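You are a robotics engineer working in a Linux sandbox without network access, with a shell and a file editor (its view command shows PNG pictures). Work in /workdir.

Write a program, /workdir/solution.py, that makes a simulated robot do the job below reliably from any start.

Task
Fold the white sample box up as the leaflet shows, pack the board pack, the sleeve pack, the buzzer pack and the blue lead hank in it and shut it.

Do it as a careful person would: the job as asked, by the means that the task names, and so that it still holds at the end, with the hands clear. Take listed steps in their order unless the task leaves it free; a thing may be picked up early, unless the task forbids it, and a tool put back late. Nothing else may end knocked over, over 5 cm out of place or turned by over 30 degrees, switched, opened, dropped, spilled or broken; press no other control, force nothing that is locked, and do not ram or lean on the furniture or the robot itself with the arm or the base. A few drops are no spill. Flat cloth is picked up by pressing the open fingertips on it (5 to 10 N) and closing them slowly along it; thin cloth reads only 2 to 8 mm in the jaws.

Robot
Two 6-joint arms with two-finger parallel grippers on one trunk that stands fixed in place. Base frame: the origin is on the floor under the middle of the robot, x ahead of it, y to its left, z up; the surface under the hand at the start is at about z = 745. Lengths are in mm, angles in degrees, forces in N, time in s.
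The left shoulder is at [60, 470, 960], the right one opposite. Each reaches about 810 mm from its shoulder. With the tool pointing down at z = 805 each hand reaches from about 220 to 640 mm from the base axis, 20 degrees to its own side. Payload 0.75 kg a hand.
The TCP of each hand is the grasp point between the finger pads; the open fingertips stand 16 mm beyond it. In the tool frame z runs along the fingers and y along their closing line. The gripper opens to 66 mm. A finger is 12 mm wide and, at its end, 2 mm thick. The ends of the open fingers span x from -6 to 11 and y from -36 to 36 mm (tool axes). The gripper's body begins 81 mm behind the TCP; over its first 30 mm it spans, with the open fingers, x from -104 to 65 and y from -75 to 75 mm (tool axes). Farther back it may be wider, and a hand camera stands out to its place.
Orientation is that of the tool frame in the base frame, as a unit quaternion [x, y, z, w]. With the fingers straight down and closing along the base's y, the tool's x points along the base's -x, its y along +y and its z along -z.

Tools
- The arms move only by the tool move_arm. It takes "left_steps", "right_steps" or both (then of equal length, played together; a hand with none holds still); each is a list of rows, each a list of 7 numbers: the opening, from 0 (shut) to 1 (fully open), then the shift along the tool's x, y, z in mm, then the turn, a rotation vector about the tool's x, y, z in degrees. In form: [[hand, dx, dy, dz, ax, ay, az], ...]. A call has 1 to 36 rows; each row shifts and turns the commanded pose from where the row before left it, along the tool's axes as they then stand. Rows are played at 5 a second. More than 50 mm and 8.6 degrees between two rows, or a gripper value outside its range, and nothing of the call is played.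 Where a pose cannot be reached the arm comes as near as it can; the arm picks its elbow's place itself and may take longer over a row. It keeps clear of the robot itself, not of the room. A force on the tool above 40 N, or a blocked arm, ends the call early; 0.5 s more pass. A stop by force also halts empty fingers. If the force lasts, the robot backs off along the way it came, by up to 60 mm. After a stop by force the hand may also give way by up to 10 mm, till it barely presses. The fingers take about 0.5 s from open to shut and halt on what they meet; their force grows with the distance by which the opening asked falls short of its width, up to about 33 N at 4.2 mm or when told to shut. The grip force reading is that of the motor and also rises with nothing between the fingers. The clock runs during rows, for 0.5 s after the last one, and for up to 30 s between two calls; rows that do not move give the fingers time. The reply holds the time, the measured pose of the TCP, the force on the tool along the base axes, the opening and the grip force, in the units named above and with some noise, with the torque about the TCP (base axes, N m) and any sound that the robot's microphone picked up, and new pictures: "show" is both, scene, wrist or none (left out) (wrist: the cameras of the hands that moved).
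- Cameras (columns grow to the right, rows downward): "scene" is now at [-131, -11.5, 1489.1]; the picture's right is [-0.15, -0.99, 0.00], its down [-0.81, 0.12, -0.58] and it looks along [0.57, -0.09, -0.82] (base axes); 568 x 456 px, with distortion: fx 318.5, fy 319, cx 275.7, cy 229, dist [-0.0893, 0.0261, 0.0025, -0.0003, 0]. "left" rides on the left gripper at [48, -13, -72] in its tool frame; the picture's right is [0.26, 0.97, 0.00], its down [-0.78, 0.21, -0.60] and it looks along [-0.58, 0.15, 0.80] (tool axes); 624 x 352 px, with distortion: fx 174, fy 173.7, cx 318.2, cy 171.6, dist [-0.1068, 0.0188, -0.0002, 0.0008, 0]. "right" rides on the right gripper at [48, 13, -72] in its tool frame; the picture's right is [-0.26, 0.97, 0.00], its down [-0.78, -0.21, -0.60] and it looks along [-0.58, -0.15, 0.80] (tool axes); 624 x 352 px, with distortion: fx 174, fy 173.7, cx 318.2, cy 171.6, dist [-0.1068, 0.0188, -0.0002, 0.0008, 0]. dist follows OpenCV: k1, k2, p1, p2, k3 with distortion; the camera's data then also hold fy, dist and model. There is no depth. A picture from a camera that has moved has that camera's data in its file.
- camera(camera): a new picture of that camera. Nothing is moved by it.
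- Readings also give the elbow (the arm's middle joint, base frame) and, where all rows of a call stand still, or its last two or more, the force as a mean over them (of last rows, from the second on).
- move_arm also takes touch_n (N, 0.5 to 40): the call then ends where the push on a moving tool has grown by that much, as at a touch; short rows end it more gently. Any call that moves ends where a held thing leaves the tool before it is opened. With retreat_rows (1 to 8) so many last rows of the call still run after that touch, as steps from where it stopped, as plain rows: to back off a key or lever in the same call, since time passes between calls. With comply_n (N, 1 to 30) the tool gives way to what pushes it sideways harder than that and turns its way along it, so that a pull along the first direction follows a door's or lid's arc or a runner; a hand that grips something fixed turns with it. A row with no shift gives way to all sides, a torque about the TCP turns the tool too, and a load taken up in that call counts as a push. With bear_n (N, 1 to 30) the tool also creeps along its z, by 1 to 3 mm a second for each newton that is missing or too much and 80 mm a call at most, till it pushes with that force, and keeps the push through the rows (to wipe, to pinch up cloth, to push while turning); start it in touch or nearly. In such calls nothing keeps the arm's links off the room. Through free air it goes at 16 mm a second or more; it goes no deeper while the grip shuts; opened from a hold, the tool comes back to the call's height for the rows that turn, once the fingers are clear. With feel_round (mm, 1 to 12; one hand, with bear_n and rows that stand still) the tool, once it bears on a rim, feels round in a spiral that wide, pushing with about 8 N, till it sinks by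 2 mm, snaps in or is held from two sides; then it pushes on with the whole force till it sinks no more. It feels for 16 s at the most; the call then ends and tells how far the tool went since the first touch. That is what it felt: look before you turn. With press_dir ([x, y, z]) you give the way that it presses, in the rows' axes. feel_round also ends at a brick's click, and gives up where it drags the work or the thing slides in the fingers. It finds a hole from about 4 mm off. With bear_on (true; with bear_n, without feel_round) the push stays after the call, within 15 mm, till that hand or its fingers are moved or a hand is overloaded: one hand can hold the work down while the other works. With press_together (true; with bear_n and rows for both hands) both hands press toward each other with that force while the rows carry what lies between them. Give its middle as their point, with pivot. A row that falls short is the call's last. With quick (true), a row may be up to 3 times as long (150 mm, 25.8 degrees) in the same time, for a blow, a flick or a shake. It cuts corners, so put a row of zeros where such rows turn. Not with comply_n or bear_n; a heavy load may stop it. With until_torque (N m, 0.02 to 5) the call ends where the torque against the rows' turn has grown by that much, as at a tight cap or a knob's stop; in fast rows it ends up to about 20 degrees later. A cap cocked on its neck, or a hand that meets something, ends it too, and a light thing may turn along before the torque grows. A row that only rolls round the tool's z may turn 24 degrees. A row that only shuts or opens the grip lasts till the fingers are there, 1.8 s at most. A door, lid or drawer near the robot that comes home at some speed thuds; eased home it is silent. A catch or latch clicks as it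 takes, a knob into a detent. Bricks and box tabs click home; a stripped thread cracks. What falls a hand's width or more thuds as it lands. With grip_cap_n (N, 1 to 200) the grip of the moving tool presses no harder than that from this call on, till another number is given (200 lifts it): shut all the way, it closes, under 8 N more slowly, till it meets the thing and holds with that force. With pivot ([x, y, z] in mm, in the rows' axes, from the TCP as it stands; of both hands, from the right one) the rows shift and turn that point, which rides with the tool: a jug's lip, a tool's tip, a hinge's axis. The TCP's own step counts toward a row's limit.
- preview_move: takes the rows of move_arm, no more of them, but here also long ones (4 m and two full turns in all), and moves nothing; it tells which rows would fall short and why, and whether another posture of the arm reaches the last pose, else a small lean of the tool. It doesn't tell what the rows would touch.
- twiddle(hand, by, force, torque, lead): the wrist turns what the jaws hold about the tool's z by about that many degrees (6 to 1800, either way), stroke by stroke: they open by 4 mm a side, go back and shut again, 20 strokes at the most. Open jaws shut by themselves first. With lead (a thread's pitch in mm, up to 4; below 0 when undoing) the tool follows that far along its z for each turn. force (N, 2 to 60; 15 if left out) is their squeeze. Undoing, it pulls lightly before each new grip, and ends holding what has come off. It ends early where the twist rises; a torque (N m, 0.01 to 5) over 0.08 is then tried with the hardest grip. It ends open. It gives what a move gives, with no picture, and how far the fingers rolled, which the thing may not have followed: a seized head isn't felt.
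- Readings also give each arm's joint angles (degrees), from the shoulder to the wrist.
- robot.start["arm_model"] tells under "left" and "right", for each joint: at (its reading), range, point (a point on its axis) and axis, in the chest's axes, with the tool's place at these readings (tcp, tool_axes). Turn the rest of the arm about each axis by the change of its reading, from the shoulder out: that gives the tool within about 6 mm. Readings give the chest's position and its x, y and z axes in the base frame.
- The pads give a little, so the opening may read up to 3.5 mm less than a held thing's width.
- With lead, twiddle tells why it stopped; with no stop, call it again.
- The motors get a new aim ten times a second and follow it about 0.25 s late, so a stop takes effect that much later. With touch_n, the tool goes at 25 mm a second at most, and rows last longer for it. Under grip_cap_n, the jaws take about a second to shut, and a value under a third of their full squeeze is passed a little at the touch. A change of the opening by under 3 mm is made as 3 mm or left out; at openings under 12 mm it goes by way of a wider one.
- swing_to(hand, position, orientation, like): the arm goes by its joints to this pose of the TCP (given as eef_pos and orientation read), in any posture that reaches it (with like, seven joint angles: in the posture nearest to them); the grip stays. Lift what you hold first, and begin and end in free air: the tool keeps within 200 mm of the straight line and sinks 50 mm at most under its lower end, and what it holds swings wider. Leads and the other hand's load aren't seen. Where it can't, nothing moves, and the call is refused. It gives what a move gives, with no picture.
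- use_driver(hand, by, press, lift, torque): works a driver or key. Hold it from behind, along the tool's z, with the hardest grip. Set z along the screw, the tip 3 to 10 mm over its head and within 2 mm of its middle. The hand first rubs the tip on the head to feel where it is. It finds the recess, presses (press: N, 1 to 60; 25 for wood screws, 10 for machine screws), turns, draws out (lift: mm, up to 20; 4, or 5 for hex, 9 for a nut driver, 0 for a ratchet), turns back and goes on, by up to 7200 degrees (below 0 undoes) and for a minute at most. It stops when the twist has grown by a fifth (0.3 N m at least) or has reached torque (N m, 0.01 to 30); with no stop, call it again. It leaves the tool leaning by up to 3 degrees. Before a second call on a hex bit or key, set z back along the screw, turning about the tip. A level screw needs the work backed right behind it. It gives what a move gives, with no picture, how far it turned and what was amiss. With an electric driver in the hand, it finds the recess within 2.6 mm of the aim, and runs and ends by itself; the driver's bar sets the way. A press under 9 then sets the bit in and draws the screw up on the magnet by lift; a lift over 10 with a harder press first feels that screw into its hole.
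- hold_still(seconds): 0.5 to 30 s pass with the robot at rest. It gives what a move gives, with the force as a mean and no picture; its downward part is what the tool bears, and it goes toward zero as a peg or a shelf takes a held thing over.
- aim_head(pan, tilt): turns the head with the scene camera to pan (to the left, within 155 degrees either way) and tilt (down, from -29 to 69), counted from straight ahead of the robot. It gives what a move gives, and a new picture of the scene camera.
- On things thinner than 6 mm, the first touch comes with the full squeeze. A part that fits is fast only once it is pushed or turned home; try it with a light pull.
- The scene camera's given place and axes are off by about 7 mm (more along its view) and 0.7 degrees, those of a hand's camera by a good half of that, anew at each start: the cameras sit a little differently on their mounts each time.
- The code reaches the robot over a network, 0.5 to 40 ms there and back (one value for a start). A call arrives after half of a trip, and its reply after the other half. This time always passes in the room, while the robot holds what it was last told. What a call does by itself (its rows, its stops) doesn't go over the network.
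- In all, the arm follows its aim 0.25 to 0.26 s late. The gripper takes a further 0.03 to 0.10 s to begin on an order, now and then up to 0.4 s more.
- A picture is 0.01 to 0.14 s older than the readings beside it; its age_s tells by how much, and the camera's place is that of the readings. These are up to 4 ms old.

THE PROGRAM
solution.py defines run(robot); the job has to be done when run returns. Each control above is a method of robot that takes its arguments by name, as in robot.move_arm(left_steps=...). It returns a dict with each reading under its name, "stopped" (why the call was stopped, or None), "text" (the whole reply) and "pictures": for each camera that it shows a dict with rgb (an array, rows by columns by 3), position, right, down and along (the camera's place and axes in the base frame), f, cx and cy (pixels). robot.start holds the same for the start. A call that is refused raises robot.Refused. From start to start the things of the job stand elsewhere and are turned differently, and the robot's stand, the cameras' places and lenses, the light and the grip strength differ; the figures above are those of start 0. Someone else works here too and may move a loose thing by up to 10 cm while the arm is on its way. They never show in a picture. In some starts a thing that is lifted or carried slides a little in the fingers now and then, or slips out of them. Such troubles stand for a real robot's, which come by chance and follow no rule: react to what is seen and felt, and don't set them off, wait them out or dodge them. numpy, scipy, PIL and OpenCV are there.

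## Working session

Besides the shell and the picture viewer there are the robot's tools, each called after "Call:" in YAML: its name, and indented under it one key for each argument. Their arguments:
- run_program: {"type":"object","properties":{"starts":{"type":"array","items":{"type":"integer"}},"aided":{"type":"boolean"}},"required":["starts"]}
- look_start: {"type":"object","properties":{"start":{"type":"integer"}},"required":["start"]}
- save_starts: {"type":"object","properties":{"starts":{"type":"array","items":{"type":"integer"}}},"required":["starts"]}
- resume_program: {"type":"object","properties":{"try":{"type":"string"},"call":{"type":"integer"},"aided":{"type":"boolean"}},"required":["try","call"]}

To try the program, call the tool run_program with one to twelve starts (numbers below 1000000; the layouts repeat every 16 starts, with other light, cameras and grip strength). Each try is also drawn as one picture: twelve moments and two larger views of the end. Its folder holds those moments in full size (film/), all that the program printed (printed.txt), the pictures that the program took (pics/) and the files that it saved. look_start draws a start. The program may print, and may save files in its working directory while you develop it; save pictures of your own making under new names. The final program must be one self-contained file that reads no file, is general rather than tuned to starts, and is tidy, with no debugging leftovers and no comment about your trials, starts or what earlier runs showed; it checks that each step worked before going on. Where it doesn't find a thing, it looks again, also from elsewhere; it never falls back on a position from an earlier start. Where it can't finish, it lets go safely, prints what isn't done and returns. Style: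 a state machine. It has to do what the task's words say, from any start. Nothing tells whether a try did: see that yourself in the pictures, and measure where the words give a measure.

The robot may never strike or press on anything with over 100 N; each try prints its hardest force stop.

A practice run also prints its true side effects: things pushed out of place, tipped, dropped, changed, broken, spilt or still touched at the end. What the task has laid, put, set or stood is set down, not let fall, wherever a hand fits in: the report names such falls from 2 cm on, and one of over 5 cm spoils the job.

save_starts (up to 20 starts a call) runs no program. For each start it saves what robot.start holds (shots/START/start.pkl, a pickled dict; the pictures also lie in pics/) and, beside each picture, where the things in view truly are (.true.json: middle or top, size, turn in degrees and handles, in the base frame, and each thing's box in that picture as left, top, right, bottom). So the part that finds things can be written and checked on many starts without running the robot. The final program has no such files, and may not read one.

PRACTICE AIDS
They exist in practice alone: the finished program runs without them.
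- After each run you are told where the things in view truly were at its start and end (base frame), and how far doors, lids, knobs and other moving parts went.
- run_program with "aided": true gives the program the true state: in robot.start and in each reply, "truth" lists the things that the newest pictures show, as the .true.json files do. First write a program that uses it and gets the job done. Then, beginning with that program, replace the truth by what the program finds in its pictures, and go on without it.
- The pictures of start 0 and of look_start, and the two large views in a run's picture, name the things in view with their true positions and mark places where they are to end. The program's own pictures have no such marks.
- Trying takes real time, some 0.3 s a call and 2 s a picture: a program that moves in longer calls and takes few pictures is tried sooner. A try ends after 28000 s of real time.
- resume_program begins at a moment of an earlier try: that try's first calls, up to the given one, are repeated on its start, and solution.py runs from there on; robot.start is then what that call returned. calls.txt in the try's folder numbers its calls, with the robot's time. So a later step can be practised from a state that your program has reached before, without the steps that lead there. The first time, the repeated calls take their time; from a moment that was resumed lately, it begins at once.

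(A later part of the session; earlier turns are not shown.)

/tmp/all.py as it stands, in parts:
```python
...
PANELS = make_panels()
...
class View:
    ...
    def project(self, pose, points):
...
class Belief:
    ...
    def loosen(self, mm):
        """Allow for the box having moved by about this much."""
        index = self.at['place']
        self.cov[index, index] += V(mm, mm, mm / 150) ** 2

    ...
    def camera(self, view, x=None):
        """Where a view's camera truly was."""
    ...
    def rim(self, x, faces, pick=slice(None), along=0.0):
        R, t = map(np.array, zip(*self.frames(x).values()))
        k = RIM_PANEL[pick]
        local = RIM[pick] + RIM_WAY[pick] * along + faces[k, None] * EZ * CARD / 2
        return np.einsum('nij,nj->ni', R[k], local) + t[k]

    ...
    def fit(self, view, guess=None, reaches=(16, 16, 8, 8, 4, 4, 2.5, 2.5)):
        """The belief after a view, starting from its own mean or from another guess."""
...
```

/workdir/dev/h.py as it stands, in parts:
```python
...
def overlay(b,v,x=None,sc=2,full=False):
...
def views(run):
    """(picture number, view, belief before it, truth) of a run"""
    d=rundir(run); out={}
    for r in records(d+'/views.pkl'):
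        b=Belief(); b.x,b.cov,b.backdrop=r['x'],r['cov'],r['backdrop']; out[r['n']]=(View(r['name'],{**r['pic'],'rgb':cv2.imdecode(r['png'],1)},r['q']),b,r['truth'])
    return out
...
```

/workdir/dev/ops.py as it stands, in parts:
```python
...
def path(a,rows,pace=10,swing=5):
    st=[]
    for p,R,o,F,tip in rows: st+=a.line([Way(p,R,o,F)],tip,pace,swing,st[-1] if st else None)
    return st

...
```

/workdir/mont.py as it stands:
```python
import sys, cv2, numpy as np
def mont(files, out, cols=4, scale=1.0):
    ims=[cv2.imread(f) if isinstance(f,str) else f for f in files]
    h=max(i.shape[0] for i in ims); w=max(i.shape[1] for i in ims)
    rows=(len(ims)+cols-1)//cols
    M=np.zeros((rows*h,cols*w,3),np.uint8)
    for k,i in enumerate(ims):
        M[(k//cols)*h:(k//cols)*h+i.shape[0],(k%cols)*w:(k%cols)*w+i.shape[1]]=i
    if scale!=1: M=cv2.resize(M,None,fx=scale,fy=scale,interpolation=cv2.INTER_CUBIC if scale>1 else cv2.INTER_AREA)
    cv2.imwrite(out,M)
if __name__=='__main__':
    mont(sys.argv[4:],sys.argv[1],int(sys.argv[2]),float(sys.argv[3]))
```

```bash
cd /workdir; awk '/== wings/{p=1} p' runs/053_start1/log.txt | grep -E "SEE|TROUBLE|==" | cut -c1-230 | head -30; cat dev/ov.py
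```

```text
== wings: call 223 t=550
[225] fold_wing:1402 SEE scene (176, 5) [364.2  31.   18. ] err [-1.8 -0.2 -0.5] fw=90/90 bw=34/-0 lid=27/29 rs=89/90 ls=89/90
[235] fold_wing:1413 SEE scene (162, 2) [365.7  31.1  17.9] err [-2.4 -1.9 -0.4] fw=90/90 bw=34/-0 lid=28/27 rs=89/90 rw=88/88 ls=89/90
[237] fold_wing:1402 SEE scene (132, 7) [387.   29.8  -4.8] err [-2.6 -3.2 -0.8] fw=90/90 bw=34/-0 lid=27/27 rs=89/90 rw=88/88 ls=89/90
[247] fold_wing:1413 SEE scene ('FAIL', [(82, 45), (94, 58), (81, 42), (87, 45)]) [387.   29.8  -4.8] err [-2.6 -2.1 -0.1] fw=90/90 bw=34/-0 lid=27/29 flap=0/-4 rs=89/90 rw=88/88 ls=89/90 lw=88/88
[248] fold_wing:1413 SEE left ('FAIL', [(127, 69), (129, 90), (128, 70), (134, 73)]) [387.   29.8  -4.8] err [-2.8 -2.2 -0.1] fw=90/90 bw=34/36 lid=27/29 flap=0/-4 rs=89/90 rw=88/88 ls=89/90 lw=88/88
TROUBLE in wings call 248: the box is not seen [1422, 1413, 1361, 804]
== wings: call 258 t=649
[260] hold_front:1162 SEE right (30, 6) [388.3  30.5  -5.1] err [-1.7 -1.5 -0.3] fw=90/90 top=81/77 bw=34/36 lid=27/29 flap=0/-4 rs=89/90 rw=88/88 ls=89/90 lw=88/88
[264] fold_wing:1402 SEE scene ('FAIL', [(134, 73), (30, 6), (114, 60), (98, 101)]) [389.  30.  -5.] err [-1.2 -1.  -0.3] fw=90/90 bw=34/36 lid=27/29 flap=0/-4 rs=89/90 rw=88/88 ls=89/90 lw=88/88
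[265] fold_wing:1402 SEE right ('FAIL', [(114, 60), (98, 101), (22, 2), (15, 43)]) [389.  30.  -5.] err [-1.2 -1.  -0.3] fw=90/90 bw=34/36 lid=27/29 flap=0/-4 rs=89/90 rw=88/88 ls=89/90 lw=88/88
TROUBLE in wings call 265: the box is not seen [1422, 1402, 1361, 804]
== wings: call 275 t=671
import sys; sys.path.insert(0,'/workdir/dev')
from h import *
VS=views(sys.argv[1]); ims=[]
for n in map(int,sys.argv[2].split(',')):
    v,b,t=VS[n]; b.loosen(6); f=b.fit(v); im=overlay(b,v,f.x,sc=int(sys.argv[4]) if len(sys.argv)>4 else 1,full=True); cv2.putText(im,f'{n} {f.good} {f.bad}',(5,20),0,.6,(0,255,255),2); ims.append(im)
mont(ims,'/tmp/o.png',int(sys.argv[3]) if len(sys.argv)>3 else 2)
```

```bash
cd /workdir; cat > dev/ov.py <<'E'
import sys; sys.path.insert(0,'/workdir/dev')
from h import *
# ov.py RUN:n,n RUN:n ... [c=cols] [s=scale] [crop]
opt=dict(a.split('=') for a in sys.argv[1:] if '=' in a); ims=[]; sc=int(opt.get('s',2))
for a in sys.argv[1:]:
    if ':' not in a: continue
    run,ns=a.split(':'); VS=views(run)
    for n in map(int,ns.split(',')):
        v,b,t=VS[n]; b.loosen(3); f=b.fit(v); x=b.x if opt.get('raw') else f.x; im=overlay(b,v,x,sc=sc,full=True)
        if not opt.get('whole'):
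            uv=v.project(b.camera(v,x),b.rim(x,np.ones(len(PANELS)))); c=np.clip((uv.min(0)+uv.max(0))/2,0,None); W,H=(300,220) if v.name=='scene' else (400,300)
            x0=int(np.clip(c[0]-W/2,0,v.width-W)); y0=int(np.clip(c[1]-H/2,0,v.height-H)); im=im[y0*sc:(y0+H)*sc,x0*sc:(x0+W)*sc].copy()
        cv2.putText(im,f'{n} {f.good} {f.bad}',(5,20),0,.6,(0,255,255),2); ims.append(im)
mont(ims,'/tmp/o.png',int(opt.get('c',2)))
E
python3 dev/ov.py 053_start0:214,218,257,258 053_start1:247,248
```

```text
(no output)
```

View /tmp/o.png

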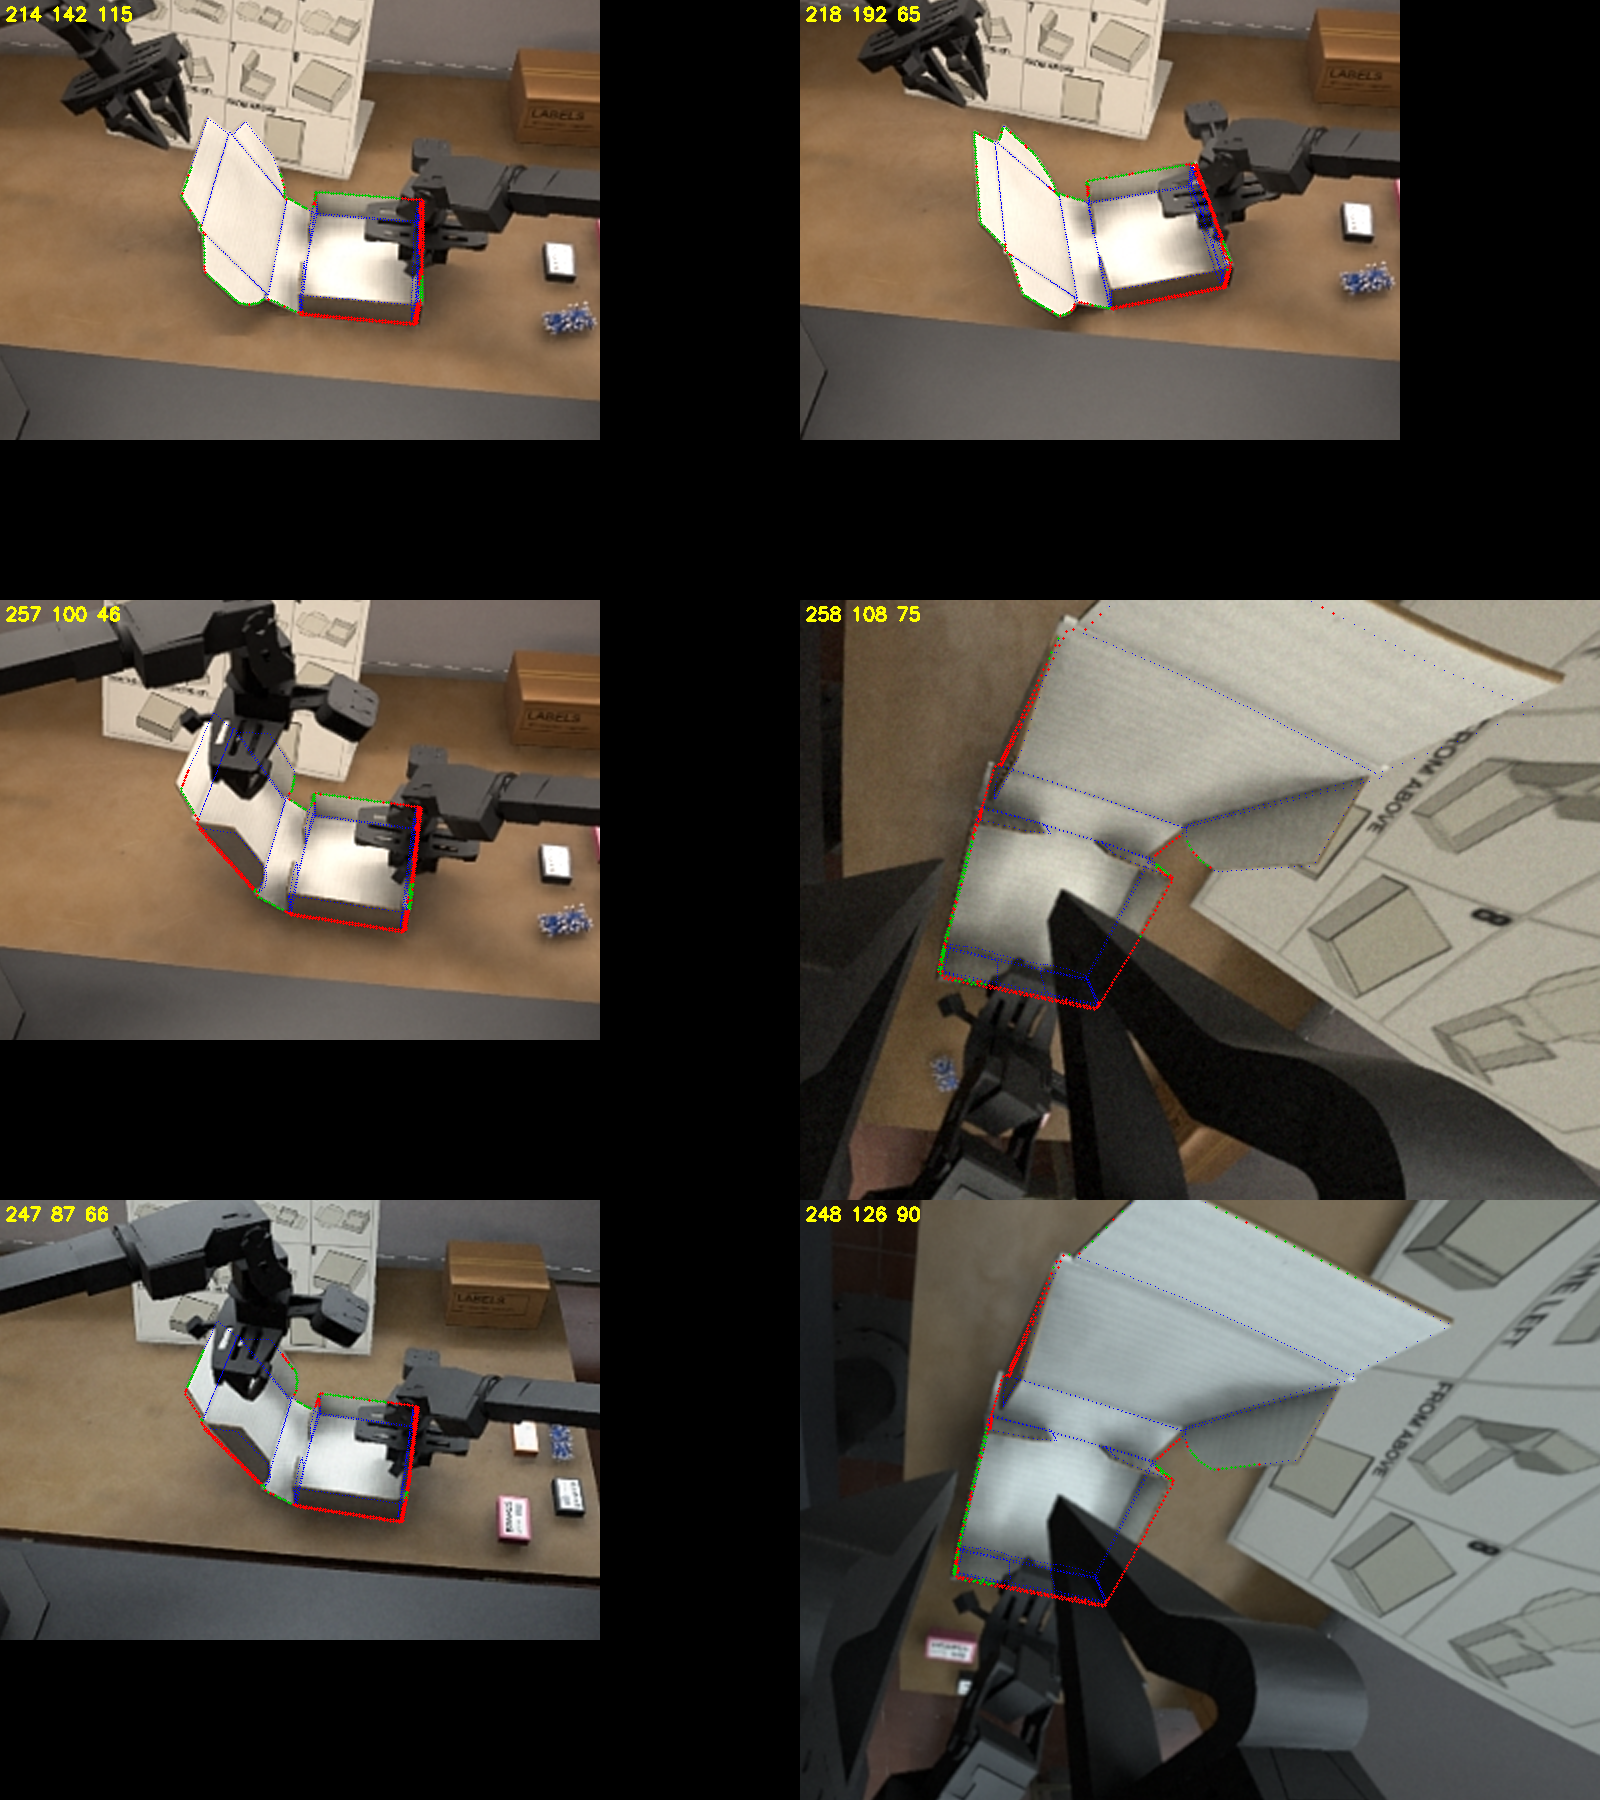

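```bash
cd /workdir; awk '/== sides/{p=1} p' runs/053_start5/log.txt | cut -c1-200 | head -90
```

```text
== sides: call 41 t=93
[42] sides:1126 SEE scene (204, 0) [330.5  84.5  11.9] err [ 2.9 -1.7 -0.2] 
[43] raise_side:1107 l [73.3 14.9 54.2] lag [ 3.2 -4.9  3.8] o 66.0 
[44] raise_side:1109 SEE left (97, 3) [330.9  83.   11.8] err [ 3.3 -3.2 -0.3] rs=0/-0
[45] stroke:1016 l [77.1  8.6 15.7] lag [-1.1  1.4 -0.7] o 66.0 
[46] stroke:1017 l [74.5  9.8  5.7] lag [ 0.5  0.2 -2.7] o 58.4 
[47] stroke:1024 l [68.9  6.  -0.5] lag [7.7 4.  5.1] o 40.8 rs=14
[48] stroke:1027 l [80.5 10.8 16.8] lag [-0.  -0.8  0.6] o 66.0 rs=14
[49] raise_side:1107 l [76.3  9.4 57.6] lag [0.2 0.6 0.4] o 66.0 rs=14
[50] raise_side:1109 SEE left (90, 1) [324.1  83.4  12.2] err [ 3.3 -4.2 -0.2] rs=12/14
[51] stroke:1016 l [75.4  9.6 15.2] lag [-0.6  0.4 -0.2] o 66.0 rs=14
[52] stroke:1017 l [73.6 10.6  5.5] lag [ 0.2 -0.6 -2.5] o 58.4 rs=14
[53] stroke:1024 l [68.6  4.2  3.7] lag [6.8 5.8 0.9] o 44.8 rs=67
[54] stroke:1027 l [79.7 10.1 16.6] lag [ 0.8 -0.1  0.8] o 66.0 rs=30
[55] raise_side:1107 l [75.6 10.9 56.2] lag [ 0.9 -0.9  1.8] o 66.0 rs=30
[56] raise_side:1109 SEE left (89, 1) [314.9  86.3  11.7] err [ 3.3 -4.9 -0.3] rs=28/30
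[57] fold_over:1033 l [77.2  9.4 16.1] lag [-0.7  0.6 -1.1] o 66.0 rs=30
[58] fold_over:1034 l [77.4  9.6  5.3] lag [-0.9  0.4 -2.3] o 66.0 rs=30
[59] fold_over:1035 l [89.5  8.   5.2] lag [-5.4  2.  -2.2] o 2.0 rs=87 fw=1
[60] fold_over:1040 l [81.3  8.3  4.7] lag [ 3.2  1.7 -0.3] o 2.4 rs=130
[62] fold_over:1042 l [85.2  9.  10.8] lag [-0.7  1.  -4.8] o 2.0 rs=89
[63] carry:843 l [176.7  80.8   8.1] lag [ 1.4  3.5 -1.2] o 2.0 rs=90
[64] sides:1135 l [61.9  9.8 75.8] lag [0.6 0.2 2.2] o 51.6 rs=75
[65] sides:1138 SEE left (97, 0) [388.4 199.1   0.2] err [ 3.8 -4.9 -0.3] rs=74/75
[66] raise_side:1107 l [-76.2   8.8  59.4] lag [-0.3  1.2 -1.4] o 65.6 rs=75
[67] raise_side:1109 SEE left (93, 0) [389.4 203.8   0.3] err [ 4.8 -0.2 -0.2] rs=74/75 ls=1/0
[68] stroke:1016 l [-75.    9.1  16.1] lag [-1.   0.9 -1.1] o 65.6 rs=75
[69] stroke:1017 l [-76.6  10.3   4.9] lag [ 1.6 -0.3 -1.9] o 62.4 rs=75
[70] stroke:1024 l [-64.6   7.2   4.3] lag [0. 0. 0.] o 50.4 ls=24 rs=75
TROUBLE in sides call 70: a move ended early: stopped in row 15 (left hand): the force on the tool passed its limit at 40 N (the readings are from after the stop); the commanded pose is now the measur
[71] step:1533 peek [388.6 204.2   0.3] err [-9.8 -0.8 -1.6] rs=74/75 ls=1/24
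[72] step:1533 peek [388.6 204.2   0.3] err [-9.8 -0.8 -1.6] rs=74/75 ls=1/24
[73] step:1533 peek [388.6 204.2   0.3] err [-9.8 -0.8 -1.6] rs=74/75 ls=1/24
[74] let_go:1522 r [-104.4 -634.6  215.8] lag [ 2.7  0.9 -0.9] o 66.0 ls=24 rs=75
[75] let_go:1522 r [-101.8 -633.7  263.3] lag [0.1 0.1 1.6] o 66.0 ls=24 rs=75
[76] let_go:1522 l [-67.7   6.6   7.5] lag [ 3.1  0.6 -3.1] o 60.8 ls=24 rs=75 fw=1
[77] let_go:1522 l [-54.8  10.4  64.9] lag [ 3.5 -0.7 -4.2] o 63.2 ls=24 rs=75
[78] park:740 r [-102.7 -634.5  213.2] lag [1.  0.8 1.7] o 66.0 ls=24 rs=75
[79] park:740 l [-101.   226.8  218.7] lag [ 3.5 -0.5 -3.8] o 66.0 ls=24 rs=75
== sides: call 80 t=166
[81] sides:1126 SEE scene (251, 8) [405.  203.3   2.1] err [ 1.3 -1.5 -0.2] rs=74/75 ls=1/24
[82] raise_side:1107 l [-76.2  10.5  57.1] lag [-0.3 -0.5  0.9] o 66.0 ls=24 rs=75
[83] raise_side:1109 SEE left (87, 0) [408.6 202.1   1.9] err [ 4.8 -2.7 -0.4] rs=74/75 ls=23/24
[84] stroke:1016 l [-70.8   9.6  15.3] lag [-1.   0.4 -0.3] o 66.0 ls=24 rs=75
[85] stroke:1017 l [-69.4  12.    5.2] lag [-1.4 -2.  -2.2] o 52.8 ls=35 rs=74
[86] stroke:1024 l [-69.    7.9   1.1] lag [-9.   2.1  3.5] o 36.0 ls=104 rs=74
[87] stroke:1027 l [-80.2   9.9  16.9] lag [-0.3  0.1  0.4] o 65.6 ls=52 rs=74
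[88] raise_side:1107 l [-76.6   9.4  56.6] lag [0.1 0.6 1.4] o 65.6 ls=52 rs=74
[89] raise_side:1109 SEE left (82, 0) [408.3 206.    1.6] err [ 5.7 -3.  -0.3] rs=74/74 ls=50/52
[90] fold_over:1033 l [-75.8   9.8  15.7] lag [-0.7  0.2 -0.7] o 65.6 ls=52 rs=74
[91] fold_over:1034 l [-76.2   9.8   5. ] lag [-0.3  0.2 -2. ] o 65.6 ls=52 rs=74
[92] fold_over:1035 l [-90.6   9.3   5.2] lag [ 6.4  0.7 -2.2] o 2.0 ls=90 rs=74 fw=1
[93] fold_over:1040 l [-82.7   9.    5.1] lag [-1.8  1.  -0.6] o 2.4 ls=130 rs=74
[95] fold_over:1042 l [-83.7   9.4   6.3] lag [-0.8  0.6 -0.3] o 2.0 ls=90 rs=74
[96] carry:843 l [-108.6    1.5    7.2] lag [-1.1  0.4 -0.3] o 2.0 ls=90 rs=74
[97] sides:1135 l [-63.8  11.   76.5] lag [ 1.3 -1.   1.5] o 52.0 ls=75 rs=74
[98] sides:1138 SEE left (76, 2) [380.6 201.5   0.2] err [ 5.  -1.3 -0.1] rs=74/74 ls=74/75
== square: call 99 t=203
[100] bring:1185 SEE scene (190, 1) [379.3 201.1   0.5] err [ 3.7 -1.7  0.2] rs=74/74 ls=74/75
[101] pin:1172 r [  -1.3 -198.9   62.2] lag [1.3 3.9 7.8] o 60.0 ls=75 rs=74
[102] pin:1172 SEE right (81, 3) [379.6 201.6   0.1] err [ 4.  -1.2 -0.2] rs=74/74 ls=74/75
[103] pin:1173 r [   1.  -180.4   10.7] lag [-1.   0.4  3.3] o 60.0 ls=75 rs=74
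[104] pin:1174 r [   1.5 -178.8    5.8] lag [-1.5 -1.2 -0.8] o 59.6 ls=75 rs=74
[105] push_over:1216 l [111.4  10.8  74.2] lag [ 0.6 -0.8  0.8] o 66.0 ls=75 rs=74
[106] push_over:1216 SEE left (109, 0) [380.  199.4   0.2] err [ 4.4 -3.6 -0.4] rs=74/74 ls=75/75
[107] push_over:1217 l [120.9  10.1  30. ] lag [ 1.1 -0.1 -0. ] o 66.0 ls=75 rs=74
[108] push_over:1218 l [58.1 12.5 23.3] lag [-3.  -2.5 -4.2] o 66.0 ls=75 rs=142
[110] push_over:1221 l [110.6  11.7  72.1] lag [1.  0.4 2.9] o 66.0 ls=75 rs=88
[111] square:1233 SEE left (93, 5) [371.7 199.5   2.5] err [ 4.9 -4.3 -0.4] rs=88/88 rbe=-27/-16 ls=75/75
[112] push_over:1216 l [-110.7    9.8   74. ] lag [-1.3  0.2  1. ] o 66.0 ls=75 rs=88
[113] push_over:1216 SEE left (124, 0) [371.1 202.6   2.9] err [ 4.3 -1.2 -0.1] rs=88/88 ls=75/75
[114] push_over:1217 l [-121.4    9.3   31.6] lag [-0.6  0.7 -1.6] o 66.0 ls=75 rs=88
[115] push_over:1218 l [-51.8   9.3  24.7] lag [-3.3  0.7 -5.5] o 66.0 ls=144 rs=88
[117] push_over:1221 l [-110.8    7.3   74.5] lag [-0.7  0.3  0.5] o 66.0 ls=92 rs=88
[118] square:1233 SEE left ('FAIL', [(93, 5), (124, 0), (96, 42), (67, 41)]) [371.1 202.6   2.9] err [-4.3  0.8  2.5] rs=88/88 ls=90/92 lbe=-28/-31 lfe=-28/-31
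[119] square:1233 SEE scene (182, 31) [378.9 200.5   0.4] err [ 3.5 -1.3  0. ] rs=88/88 ls=90/92 lbe=-28/-31 lfe=-28/-31
== ears: call 120 t=281
[121] fold_ear:1251 l [ 93.1 118.7  74.2] lag [ 0.9 -0.6  0.8] o 56.0 ls?=92 rs=88
[122] fold_ear:1251 SEE left (169, 3) [380.6 198.2   0.1] err [ 5.2 -3.7 -0.2] rs=88/88 ls=90/92 lbe=-33/-31 lfe=-28/-31
[123] fold_ear:1252 l [ 93.9 118.2  27.9] lag [ 0.  -0.   0.1] o 56.0 ls?=92 rs=88
[124] fold_ear:1253 l [ 93.6 118.3  27.1] lag [ 0.4 -0.1  0.9] o 2.0 ls?=92 rs=89
[125] fold_ear:1254 l [62.2 40.2 27.3] lag [ 0.8 -0.4  0.7] o 2.0 ls=92 rs=90
[127] fold_ear:1257 l [43.  77.8 72.9] lag [ 0.5 -0.5  2.1] o 20.0 ls?=92 rs=88
[128] fold_ear:1251 l [-90.7 106.7  75. ] lag [-1.4  0.6 -0. ] o 56.0 ls=92 rs?=88
[129] fold_ear:1251 SEE left ('FAIL', [(182, 31), (169, 3), (102, 32), (1, 171)]) [380.6 198.2   0.1] err [ 3.4 -3.5  0.2] rs=90/88 ls=90/92 lbe=-33/-31 lfe=-28/-31
[130] fold_ear:1251 SEE scene ('FAIL', [(102, 32), (1, 171), (175, 86), (174, 86)]) [380.6 198.2   0.1] err [ 3.4 -3.5  0.2] rs=90/88 ls=90/92 lbe=-33/-31 lfe=-28/-31
TROUBLE in ears call 130: the box is not seen [1270, 1251, 818, 804]
[131] step:1533 peek [380.6 198.2   0.1] err [ 3.4 -3.5  0.2] rs=90/88 ls=90/92 lbe=-33/-31 lfe=-28/-31
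[132] step:1533 peek [380.6 198.2   0.1] err [ 3.4 -3.5  0.2] rs=90/88 ls=90/92 lbe=-33/-31 lfe=-28/-31
[133] step:1533 peek [380.6 198.2   0.1] err [ 3.4 -3.5  0.2] rs=90/88 ls=90/92 lbe=-33/-31 lfe=-28/-31
```

```bash
cd /workdir; awk '/== front/{p=1} p' runs/053_start3/log.txt | cut -c1-200 | head -48
```

```text
== front: call 152 t=404
[153] hold_side:1149 l [-86.4  50.8  76.7] lag [-1.6  1.2 -2.7] o 43.9 ls=88 rs?=89
[154] hold_side:1149 SEE left (48, 3) [384.7 204.5   2. ] err [-5.7  6.4 -1.1] rs=90/89 ls=90/88
[155] hold_side:1150 l [-88.9  28.   25.8] lag [ 0.9 -0.   0.2] o 43.9 ls=88 rs?=89
[156] hold_side:1151 l [-88.6  27.1  25.9] lag [0.6 0.9 0.1] o 1.9 ls=90 rs?=89
[157] hold_side:1152 l [-87.8  27.7  25.8] lag [1.3 0.3 0.2] o 1.9 ls=90 rs?=89
[158] carry:843 l [-66.9 -42.3  25.8] lag [-0.8 -1.9  0.2] o 1.9 ls=90 rs?=89
[159] front:1290 r [ -10.  -214.2   62.2] lag [-0.  -0.8 -2.2] o 0.0 ls=90 rs?=89
[160] front:1290 SEE right (119, 1) [406.9 128.    1. ] err [3.  4.  0.3] rs=90/89 ls=90/90
[161] front:1292 r [  -9.3 -202.2   14.6] lag [-0.7  0.2 -0.6] o 0.0 ls=90 rs?=89
[162] front:1293 l [-88.2  31.7  54.9] lag [ 0.4 -0.1  1.2] o 1.9 ls=87 rs?=89 bw=1
[163] front:1294 r [  -9.6 -182.1    8.9] lag [-0.4  0.1  1.1] o 0.0 ls=87 rs?=89 bw=1
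[164] front:1295 r [  -2.8 -154.5   26.6] lag [-2.2  4.5  3.4] o 0.0 ls=90 rs?=89 fw=25
[164] front:1295 l [-87.3  34.   25.8] lag [-0.6 -2.5  0.2] o 1.9 ls=90 rs?=89 fw=25
[165] front:1297 r [  10.8 -214.2   93.4] lag [-0.8 -0.8  1.6] o 0.0 ls=90 rs?=89 fw=38
[166] see_front:1282 SEE right (132, 1) [409.  129.9   1.8] err [4.1 6.9 0.4] fw=37/38 top=2/1 in=2/1 rs=90/89 ls=90/90
== roll: call 167 t=433
[168] carry:843 l [-95.4 -71.   26.2] lag [-0.4 -0.  -0.2] o 1.9 ls=90 rs=89 fw=37
[169] roll:1308 r [  10.4 -204.1   94.7] lag [-0.4 -0.9  0.3] o 0.0 ls=90 rs?=89 fw=37
[170] roll:1308 SEE right (91, 2) [403.9  23.9  -0.6] err [6.6 6.  0.3] fw=37/37 top=2/1 in=2/1 rs=90/89 ls=90/90
[171] roll:1318 r [ 12.1 -88.   36.5] lag [-2.1  5.   3.5] o 0.0 ls=90 rs=89 fw=83
[172] roll:1319 r [ 28.7 -59.5  54.1] lag [-18.7  19.5   2.4] o 48.1 ls=92 rs=88 fw=91
[173] roll:1324 r [ 29.  -59.5  54.4] lag [-19.   12.2 -24.7] o 38.6 ls=92 rs=88 fw=91
[174] roll:1325 r [ 28.1 -75.6  53. ] lag [-18.1  -0.2 -27. ] o 0.0 ls=92 rs=88 fw=76
[175] slide_home:1331 r [ 27.4 -76.6  53.2] lag [-17.4   0.8 -27.2] o 0.0 ls=92 rs=88 fw=76
[176] slide_home:1336 r [ 11.  -82.8  79.4] lag [-1.   7.  15.6] o 24.7 ls=92 rs=88 fw=90 bw=7
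[177] see_front:1282 SEE right ('FAIL', [(12, 132), (6, 136), (4, 137), (6, 123)]) [403.9  23.9  -0.6] err [-1.1 -1.1 -5.5] fw=0/90 top=0/22 in=0/2 bw=0/7 rs=90/88 ls=90/92
[178] see_front:1282 SEE scene (120, 11) [424.8  31.1   7.5] err [19.4  6.1  2.4] fw=92/90 top=80/21 in=100/2 bw=0/8 rs=90/88 ls=90/92
== lock: call 179 t=455
[180] lock:1350 r [-24.3 -91.3  84.2] lag [-15.7  15.5  -4.2] o 34.0 ls=92 rs=88 fw=91 bw=8
[181] lock:1350 SEE right ('FAIL', [(50, 75), (76, 71), (69, 26), (89, 27)]) [424.8  31.1   7.5] err [20.   6.9  2.7] fw=92/91 top=80/25 in=100/2 bw=0/8 rs=90/88 ls=90/92 lfe=87/92
[182] lock:1350 SEE scene (129, 14) [428.2  31.2   7.6] err [23.6  7.   3. ] fw=92/91 top=81/25 in=100/2 bw=0/8 rs=90/88 ls=90/92 lfe=87/92
[183] lock:1351 r [-19.5 -91.4  54.6] lag [0. 0. 0.] o 33.8 ls=92 rs=88 fw=90
TROUBLE in lock call 183: a move ended early: stopped in row 5 (right hand): the force on the tool passed its limit at 46 N (the readings are from after the stop); the commanded pose is now the measur
[184] step:1533 peek [428.2  31.2   7.6] err [25.4 -0.8  2.2] fw=92/90 top=81/28 in=100/2 rs=90/88 ls=90/92 lfe=87/102
[185] step:1533 peek [428.2  31.2   7.6] err [25.2 -0.8  2.4] fw=92/90 top=81/28 in=100/2 rs=90/88 ls=90/92 lfe=87/95
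[186] step:1533 peek [428.2  31.2   7.6] err [25.2 -0.8  2.4] fw=92/90 top=81/27 in=100/2 rs=90/88 ls=90/92 lfe=87/92
[187] let_go:1522 r [-14.4 -97.4  54.8] lag [-5.1  6.  -0.1] o 53.0 ls=92 rs=88 fw=91
[188] let_go:1522 r [-19.5 -95.6  97.1] lag [-1.7  4.3  7.5] o 53.8 ls=92 rs=88 fw=87 bw=15
[189] let_go:1522 l [-99.9  40.8  32.6] lag [-8.6 -1.4 -6.7] o 22.0 ls=91 rs=88 fw=77 bw=9
[190] let_go:1522 l [-101.2   64.5   73.6] lag [-4.1 -2.9 -2.9] o 22.0 ls=91 rs=88 fw=75 bw=8
[191] park:740 r [-202.8 -434.6  215.9] lag [ 4.8 -4.2 -0.8] o 65.9 ls=75 rs=88 fw=63 bw=6 lid=4 flap=1
[192] park:740 l [-89.1 417.7 218.1] lag [ 4.9 -4.  -3.1] o 65.5 ls=75 rs=88 fw=64 bw=6 lid=4 flap?=1
== lock: call 193 t=474
[194] hold_side:1149 l [-86.8  54.1  75.8] lag [-1.2 -2.1 -1.8] o 43.5 ls=75 rs=88 fw=64 bw?=6 lid=3 flap=1
[195] hold_side:1149 SEE left ('FAIL', [(89, 27), (129, 14), (1, 183), (0, 117)]) [428.2  31.2   7.6] err [145.2 358.   12.8] fw=92/64 top=81/23 in=100/2 bw=0/6 rs=90/88 ls=90/75 lbe=87/46
[196] hold_side:1149 SEE scene ('FAIL', [(1, 183), (0, 117), (6, 378), (34, 163)]) [428.2  31.2   7.6] err [145.2 358.   12.8] fw=92/64 top=81/23 in=100/2 bw=0/6 rs=90/88 ls=90/75 lbe=87/46
TROUBLE in lock call 196: the box is not seen [1349, 1149, 818, 804]
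```

```bash
cd /workdir; for s in 3 0; do grep -E "SEE|CAL" runs/053_start$s/log.txt | cut -c1-150 | awk '{print}' | sed -E 's/ (rs|ls|fw|lbe|rbe|lfe|rfe|bw)=.*//' | head -42; done; python3 dev/ov.py 053_start3:170,177,178,181 raw=1
```

```text
[2] overview:809 SEE scene (307, 0) [489.8 211.8  -3.5] err [-5.8  9.8  0.5] 
[4] overview:809 SEE scene (298, 0) [491.2 211.8  -3.4] err [-4.4  9.8  0.5] 
[14] calibrate:1075 CAL [(159, 0), (203, 3), (150, 0), (132, 0), (122, 10)] [-0.6 -0.1 -0.3  2.9  0.6 -4.7] [ 2.4 -2.6  0.4] z -0.0 glare [0.1] [494.2
[25] calibrate:1075 CAL [(248, 2), (114, 1), (227, 4), (94, 0), (169, 29)] [-0.  -0.3  0.1  1.3 -1.1  1.4] [ 1.5  1.9 -1.3] z 0.1 glare [0.] [496.8 20
[27] calibrate:1077 SEE scene (311, 0) [496.9 205.7  -3.6] err [1.2 3.6 0.3] 
[29] overview:809 SEE scene (315, 0) [496.9 205.9  -3.6] err [1.3 3.8 0.3] 
[53] overview:809 SEE scene (313, 0) [497.  205.9  -3.6] err [1.4 3.8 0.3] 
[55] sides:1126 SEE scene (314, 0) [497.  205.8  -3.6] err [1.3 3.7 0.3] 
[57] raise_side:1109 SEE left (129, 2) [497.  207.7  -3.6] err [1.4 5.7 0.4]
[63] raise_side:1109 SEE left (111, 2) [499.6 208.1  -3.8] err [0.6 4.9 0.5]
[69] raise_side:1109 SEE left (107, 0) [503.5 211.8  -3.9] err [1.3 5.2 0.4]
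[78] sides:1138 SEE left (70, 1) [405.5 199.    0. ] err [2.1 4.6 0.4]
[80] raise_side:1109 SEE left (96, 0) [404.5 197.4   0.2] err [1.1 3.  0.6]
[86] raise_side:1109 SEE left (90, 1) [407.3 199.5   0.9] err [0.9 2.7 0.6]
[92] raise_side:1109 SEE left (86, 0) [415.  201.    1.5] err [0.6 2.6 0.5]
[101] sides:1138 SEE left (75, 1) [403.4 200.2   0.3] err [1.2 2.2 0.3]
[103] bring:1185 SEE scene (182, 0) [403.5 201.6   0.2] err [1.3 3.6 0.2]
[105] pin:1172 SEE right (49, 0) [405.7 201.4  -0. ] err [ 3.5  3.4 -0. ]
[109] push_over:1216 SEE left (87, 0) [403.  201.    0.4] err [0.8 3.  0.4]
[114] square:1233 SEE left (92, 4) [388.6 202.2   3.8] err [-1.   3.2  0.5]
[116] push_over:1216 SEE left (64, 15) [386.6 205.1   3.7] err [-3.   6.1  0.4]
[121] square:1233 SEE left (59, 16) [390.3 204.8   2.4] err [-3.5  6.8  0.3]
[124] fold_ear:1251 SEE left (114, 27) [392.3 201.1   2.2] err [-1.6  3.2  0. ]
[131] fold_ear:1251 SEE left (38, 0) [391.5 200.9   3. ] err [-1.6  2.9  0.9]
[138] fold_ear:1251 SEE left (163, 15) [393.4 201.2   3.2] err [2.2 3.  0.2]
[145] fold_ear:1251 SEE left (41, 10) [391.8 203.6   3.2] err [ 3.8  4.6 -0.6]
[154] hold_side:1149 SEE left (48, 3) [384.7 204.5   2. ] err [-5.7  6.4 -1.1]
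[160] front:1290 SEE right (119, 1) [406.9 128.    1. ] err [3.  4.  0.3]
[166] see_front:1282 SEE right (132, 1) [409.  129.9   1.8] err [4.1 6.9 0.4]
[170] roll:1308 SEE right (91, 2) [403.9  23.9  -0.6] err [6.6 6.  0.3]
[177] see_front:1282 SEE right ('FAIL', [(12, 132), (6, 136), (4, 137), (6, 123)]) [403.9  23.9  -0.6] err [-1.1 -1.1 -5.5]
[178] see_front:1282 SEE scene (120, 11) [424.8  31.1   7.5] err [19.4  6.1  2.4]
[181] lock:1350 SEE right ('FAIL', [(50, 75), (76, 71), (69, 26), (89, 27)]) [424.8  31.1   7.5] err [20.   6.9  2.7]
[182] lock:1350 SEE scene (129, 14) [428.2  31.2   7.6] err [23.6  7.   3. ]
[195] hold_side:1149 SEE left ('FAIL', [(89, 27), (129, 14), (1, 183), (0, 117)]) [428.2  31.2   7.6] err [145.2 358.   12.8]
[196] hold_side:1149 SEE scene ('FAIL', [(1, 183), (0, 117), (6, 378), (34, 163)]) [428.2  31.2   7.6] err [145.2 358.   12.8]
[2] overview:809 SEE scene (238, 3) [324.5 141.9 -16.1] err [  1.3 -15.1  -0.6] 
[4] overview:809 SEE scene (235, 2) [324.1 142.7 -16.1] err [  0.9 -14.3  -0.7] 
[14] calibrate:1075 CAL [(105, 1), (179, 3), (76, 0), (109, 1), (102, 1)] [ 1.3  0.2 -0.5 -2.3 -0.4 -0.8] [-1.4 -1.4 10.1] z 0.1 glare [0.1] [323.8 15
[25] calibrate:1075 CAL [(202, 0), (74, 1), (196, 3), (143, 0), (141, 0)] [ 0.5  0.1  0.1 -1.4 -1.  -0.4] [ 6.1 -1.7  2.1] z 0.1 glare [0.1] [325.3 15
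[27] calibrate:1077 SEE scene (244, 2) [325.2 157.3 -15.2] err [2.  0.3 0.2] 
[29] overview:809 SEE scene (234, 2) [325.1 157.2 -15.2] err [1.9 0.2 0.2] 
[62] overview:809 SEE scene (234, 1) [325.1 157.2 -15.2] err [1.9 0.2 0.2] 
[64] sides:1126 SEE scene (233, 1) [325.1 157.2 -15.2] err [1.9 0.2 0.2] 
[66] raise_side:1109 SEE left (84, 1) [324.7 156.  -15.3] err [ 1.5 -1.   0.1]
[72] raise_side:1109 SEE left (84, 1) [319.7 159.1 -14.6] err [ 1.1 -1.7  0.3]
[78] raise_side:1109 SEE left (85, 1) [309.9 161.4 -14.1] err [ 1.3 -1.6  0.1]
[87] sides:1138 SEE left (106, 1) [389.5 199.6   0.1] err [ 1.3 -1.4  0.1]
[89] raise_side:1109 SEE left (94, 0) [390.6 203.1   0.1] err [2.4 2.1 0.1]
[95] raise_side:1109 SEE left (88, 0) [388.6 203.4  -0.2] err [ 3.2 -0.8  0.1]
[101] raise_side:1109 SEE left (73, 0) [383.1 206.4  -1. ] err [ 3.5 -0.4  0.1]
[110] sides:1138 SEE left (64, 0) [375.9 201.   -0.2] err [ 2.7  0.2 -0. ]
[112] bring:1185 SEE scene (201, 1) [375.5 201.8  -0. ] err [2.3 1.  0.1]
[114] pin:1172 SEE right (89, 6) [375.4 201.6  -0.4] err [ 2.2  0.8 -0.2]
[118] push_over:1216 SEE left (87, 0) [375.1 199.   -0.3] err [ 2.3 -1.6 -0.1]
[123] square:1233 SEE left (95, 2) [366.  198.2   2.7] err [ 3.6 -2.8  0.1]
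[125] push_over:1216 SEE left (103, 0) [365.  202.7   2.7] err [2.6 1.7 0.1]
[130] square:1233 SEE left ('FAIL', [(95, 2), (103, 0), (77, 48), (49, 38)]) [365.  202.7   2.7] err [-4.6  3.9  2.4]
[131] square:1233 SEE scene (175, 25) [372.  200.3   0.5] err [2.4 1.5 0.2]
[134] fold_ear:1251 SEE left (138, 4) [372.7 198.    0.5] err [ 3.1 -0.9  0.2]
[141] fold_ear:1251 SEE left ('FAIL', [(175, 25), (138, 4), (107, 35), (107, 35)]) [372.7 198.    0.5] err [ 1.6 -0.7  0.6]
[142] fold_ear:1251 SEE scene (205, 44) [373.2 199.4   0.1] err [2.  0.7 0.1]
[149] fold_ear:1251 SEE left (234, 30) [372.9 198.9  -0.2] err [1.7 0.3 0. ]
[156] fold_ear:1251 SEE left ('FAIL', [(205, 44), (234, 30), (45, 32), (43, 51)]) [372.9 198.9  -0.2] err [ 4.7 -0.1 -0.9]
[157] fold_ear:1251 SEE scene (165, 13) [370.7 200.1   0.9] err [2.5 1.1 0.2]
[166] hold_side:1149 SEE left (68, 15) [375.6 198.1   0.3] err [10.7  0.2 -1.3]
[172] front:1290 SEE right (142, 12) [377.7 130.7   0.5] err [ 2.5  1.7 -0.2]
[178] see_front:1282 SEE right (135, 1) [378.2 128.4   1. ] err [2.6 1.2 0. ]
[182] roll:1308 SEE right (139, 7) [374.7  22.6  -0.4] err [1.8 0.6 0.3]
[195] see_front:1282 SEE right (80, 2) [375.3  20.2  -0.8] err [2.7 1.  0.3]
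[199] hold_front:1162 SEE right (71, 1) [373.9  18.2  -0.8] err [ 1.3 -1.   0.2]
[214] back:1387 SEE scene ('FAIL', [(59, 273), (148, 117), (127, 102), (102, 193)]) [389.  25.   0.] err [-0.4 -1.2  0.3]
[215] back:1387 SEE left (165, 12) [391.6  22.7  -0.2] err [ 2.3 -3.5  0.2]
[218] fold_wing:1402 SEE scene ('FAIL', [(162, 14), (98, 148), (192, 65), (182, 66)]) [365.  30.  18.] err [ 5.2 -2.8  0.4]
[219] fold_wing:1402 SEE right ('FAIL', [(192, 65), (182, 66), (22, 1), (23, 1)]) [365.  30.  18.] err [ 5.3 -2.6  0.2]
[231] hold_front:1162 SEE right (43, 2) [362.   31.4  17.8] err [ 2.2 -1.2  0.1]
[235] fold_wing:1402 SEE scene (187, 55) [364.9  31.6  17.9] err [2.3 0.2 0. ]
[245] fold_wing:1413 SEE scene (161, 26) [367.9  31.6  17.4] err [ 3.5 -0.8  0.2]
```

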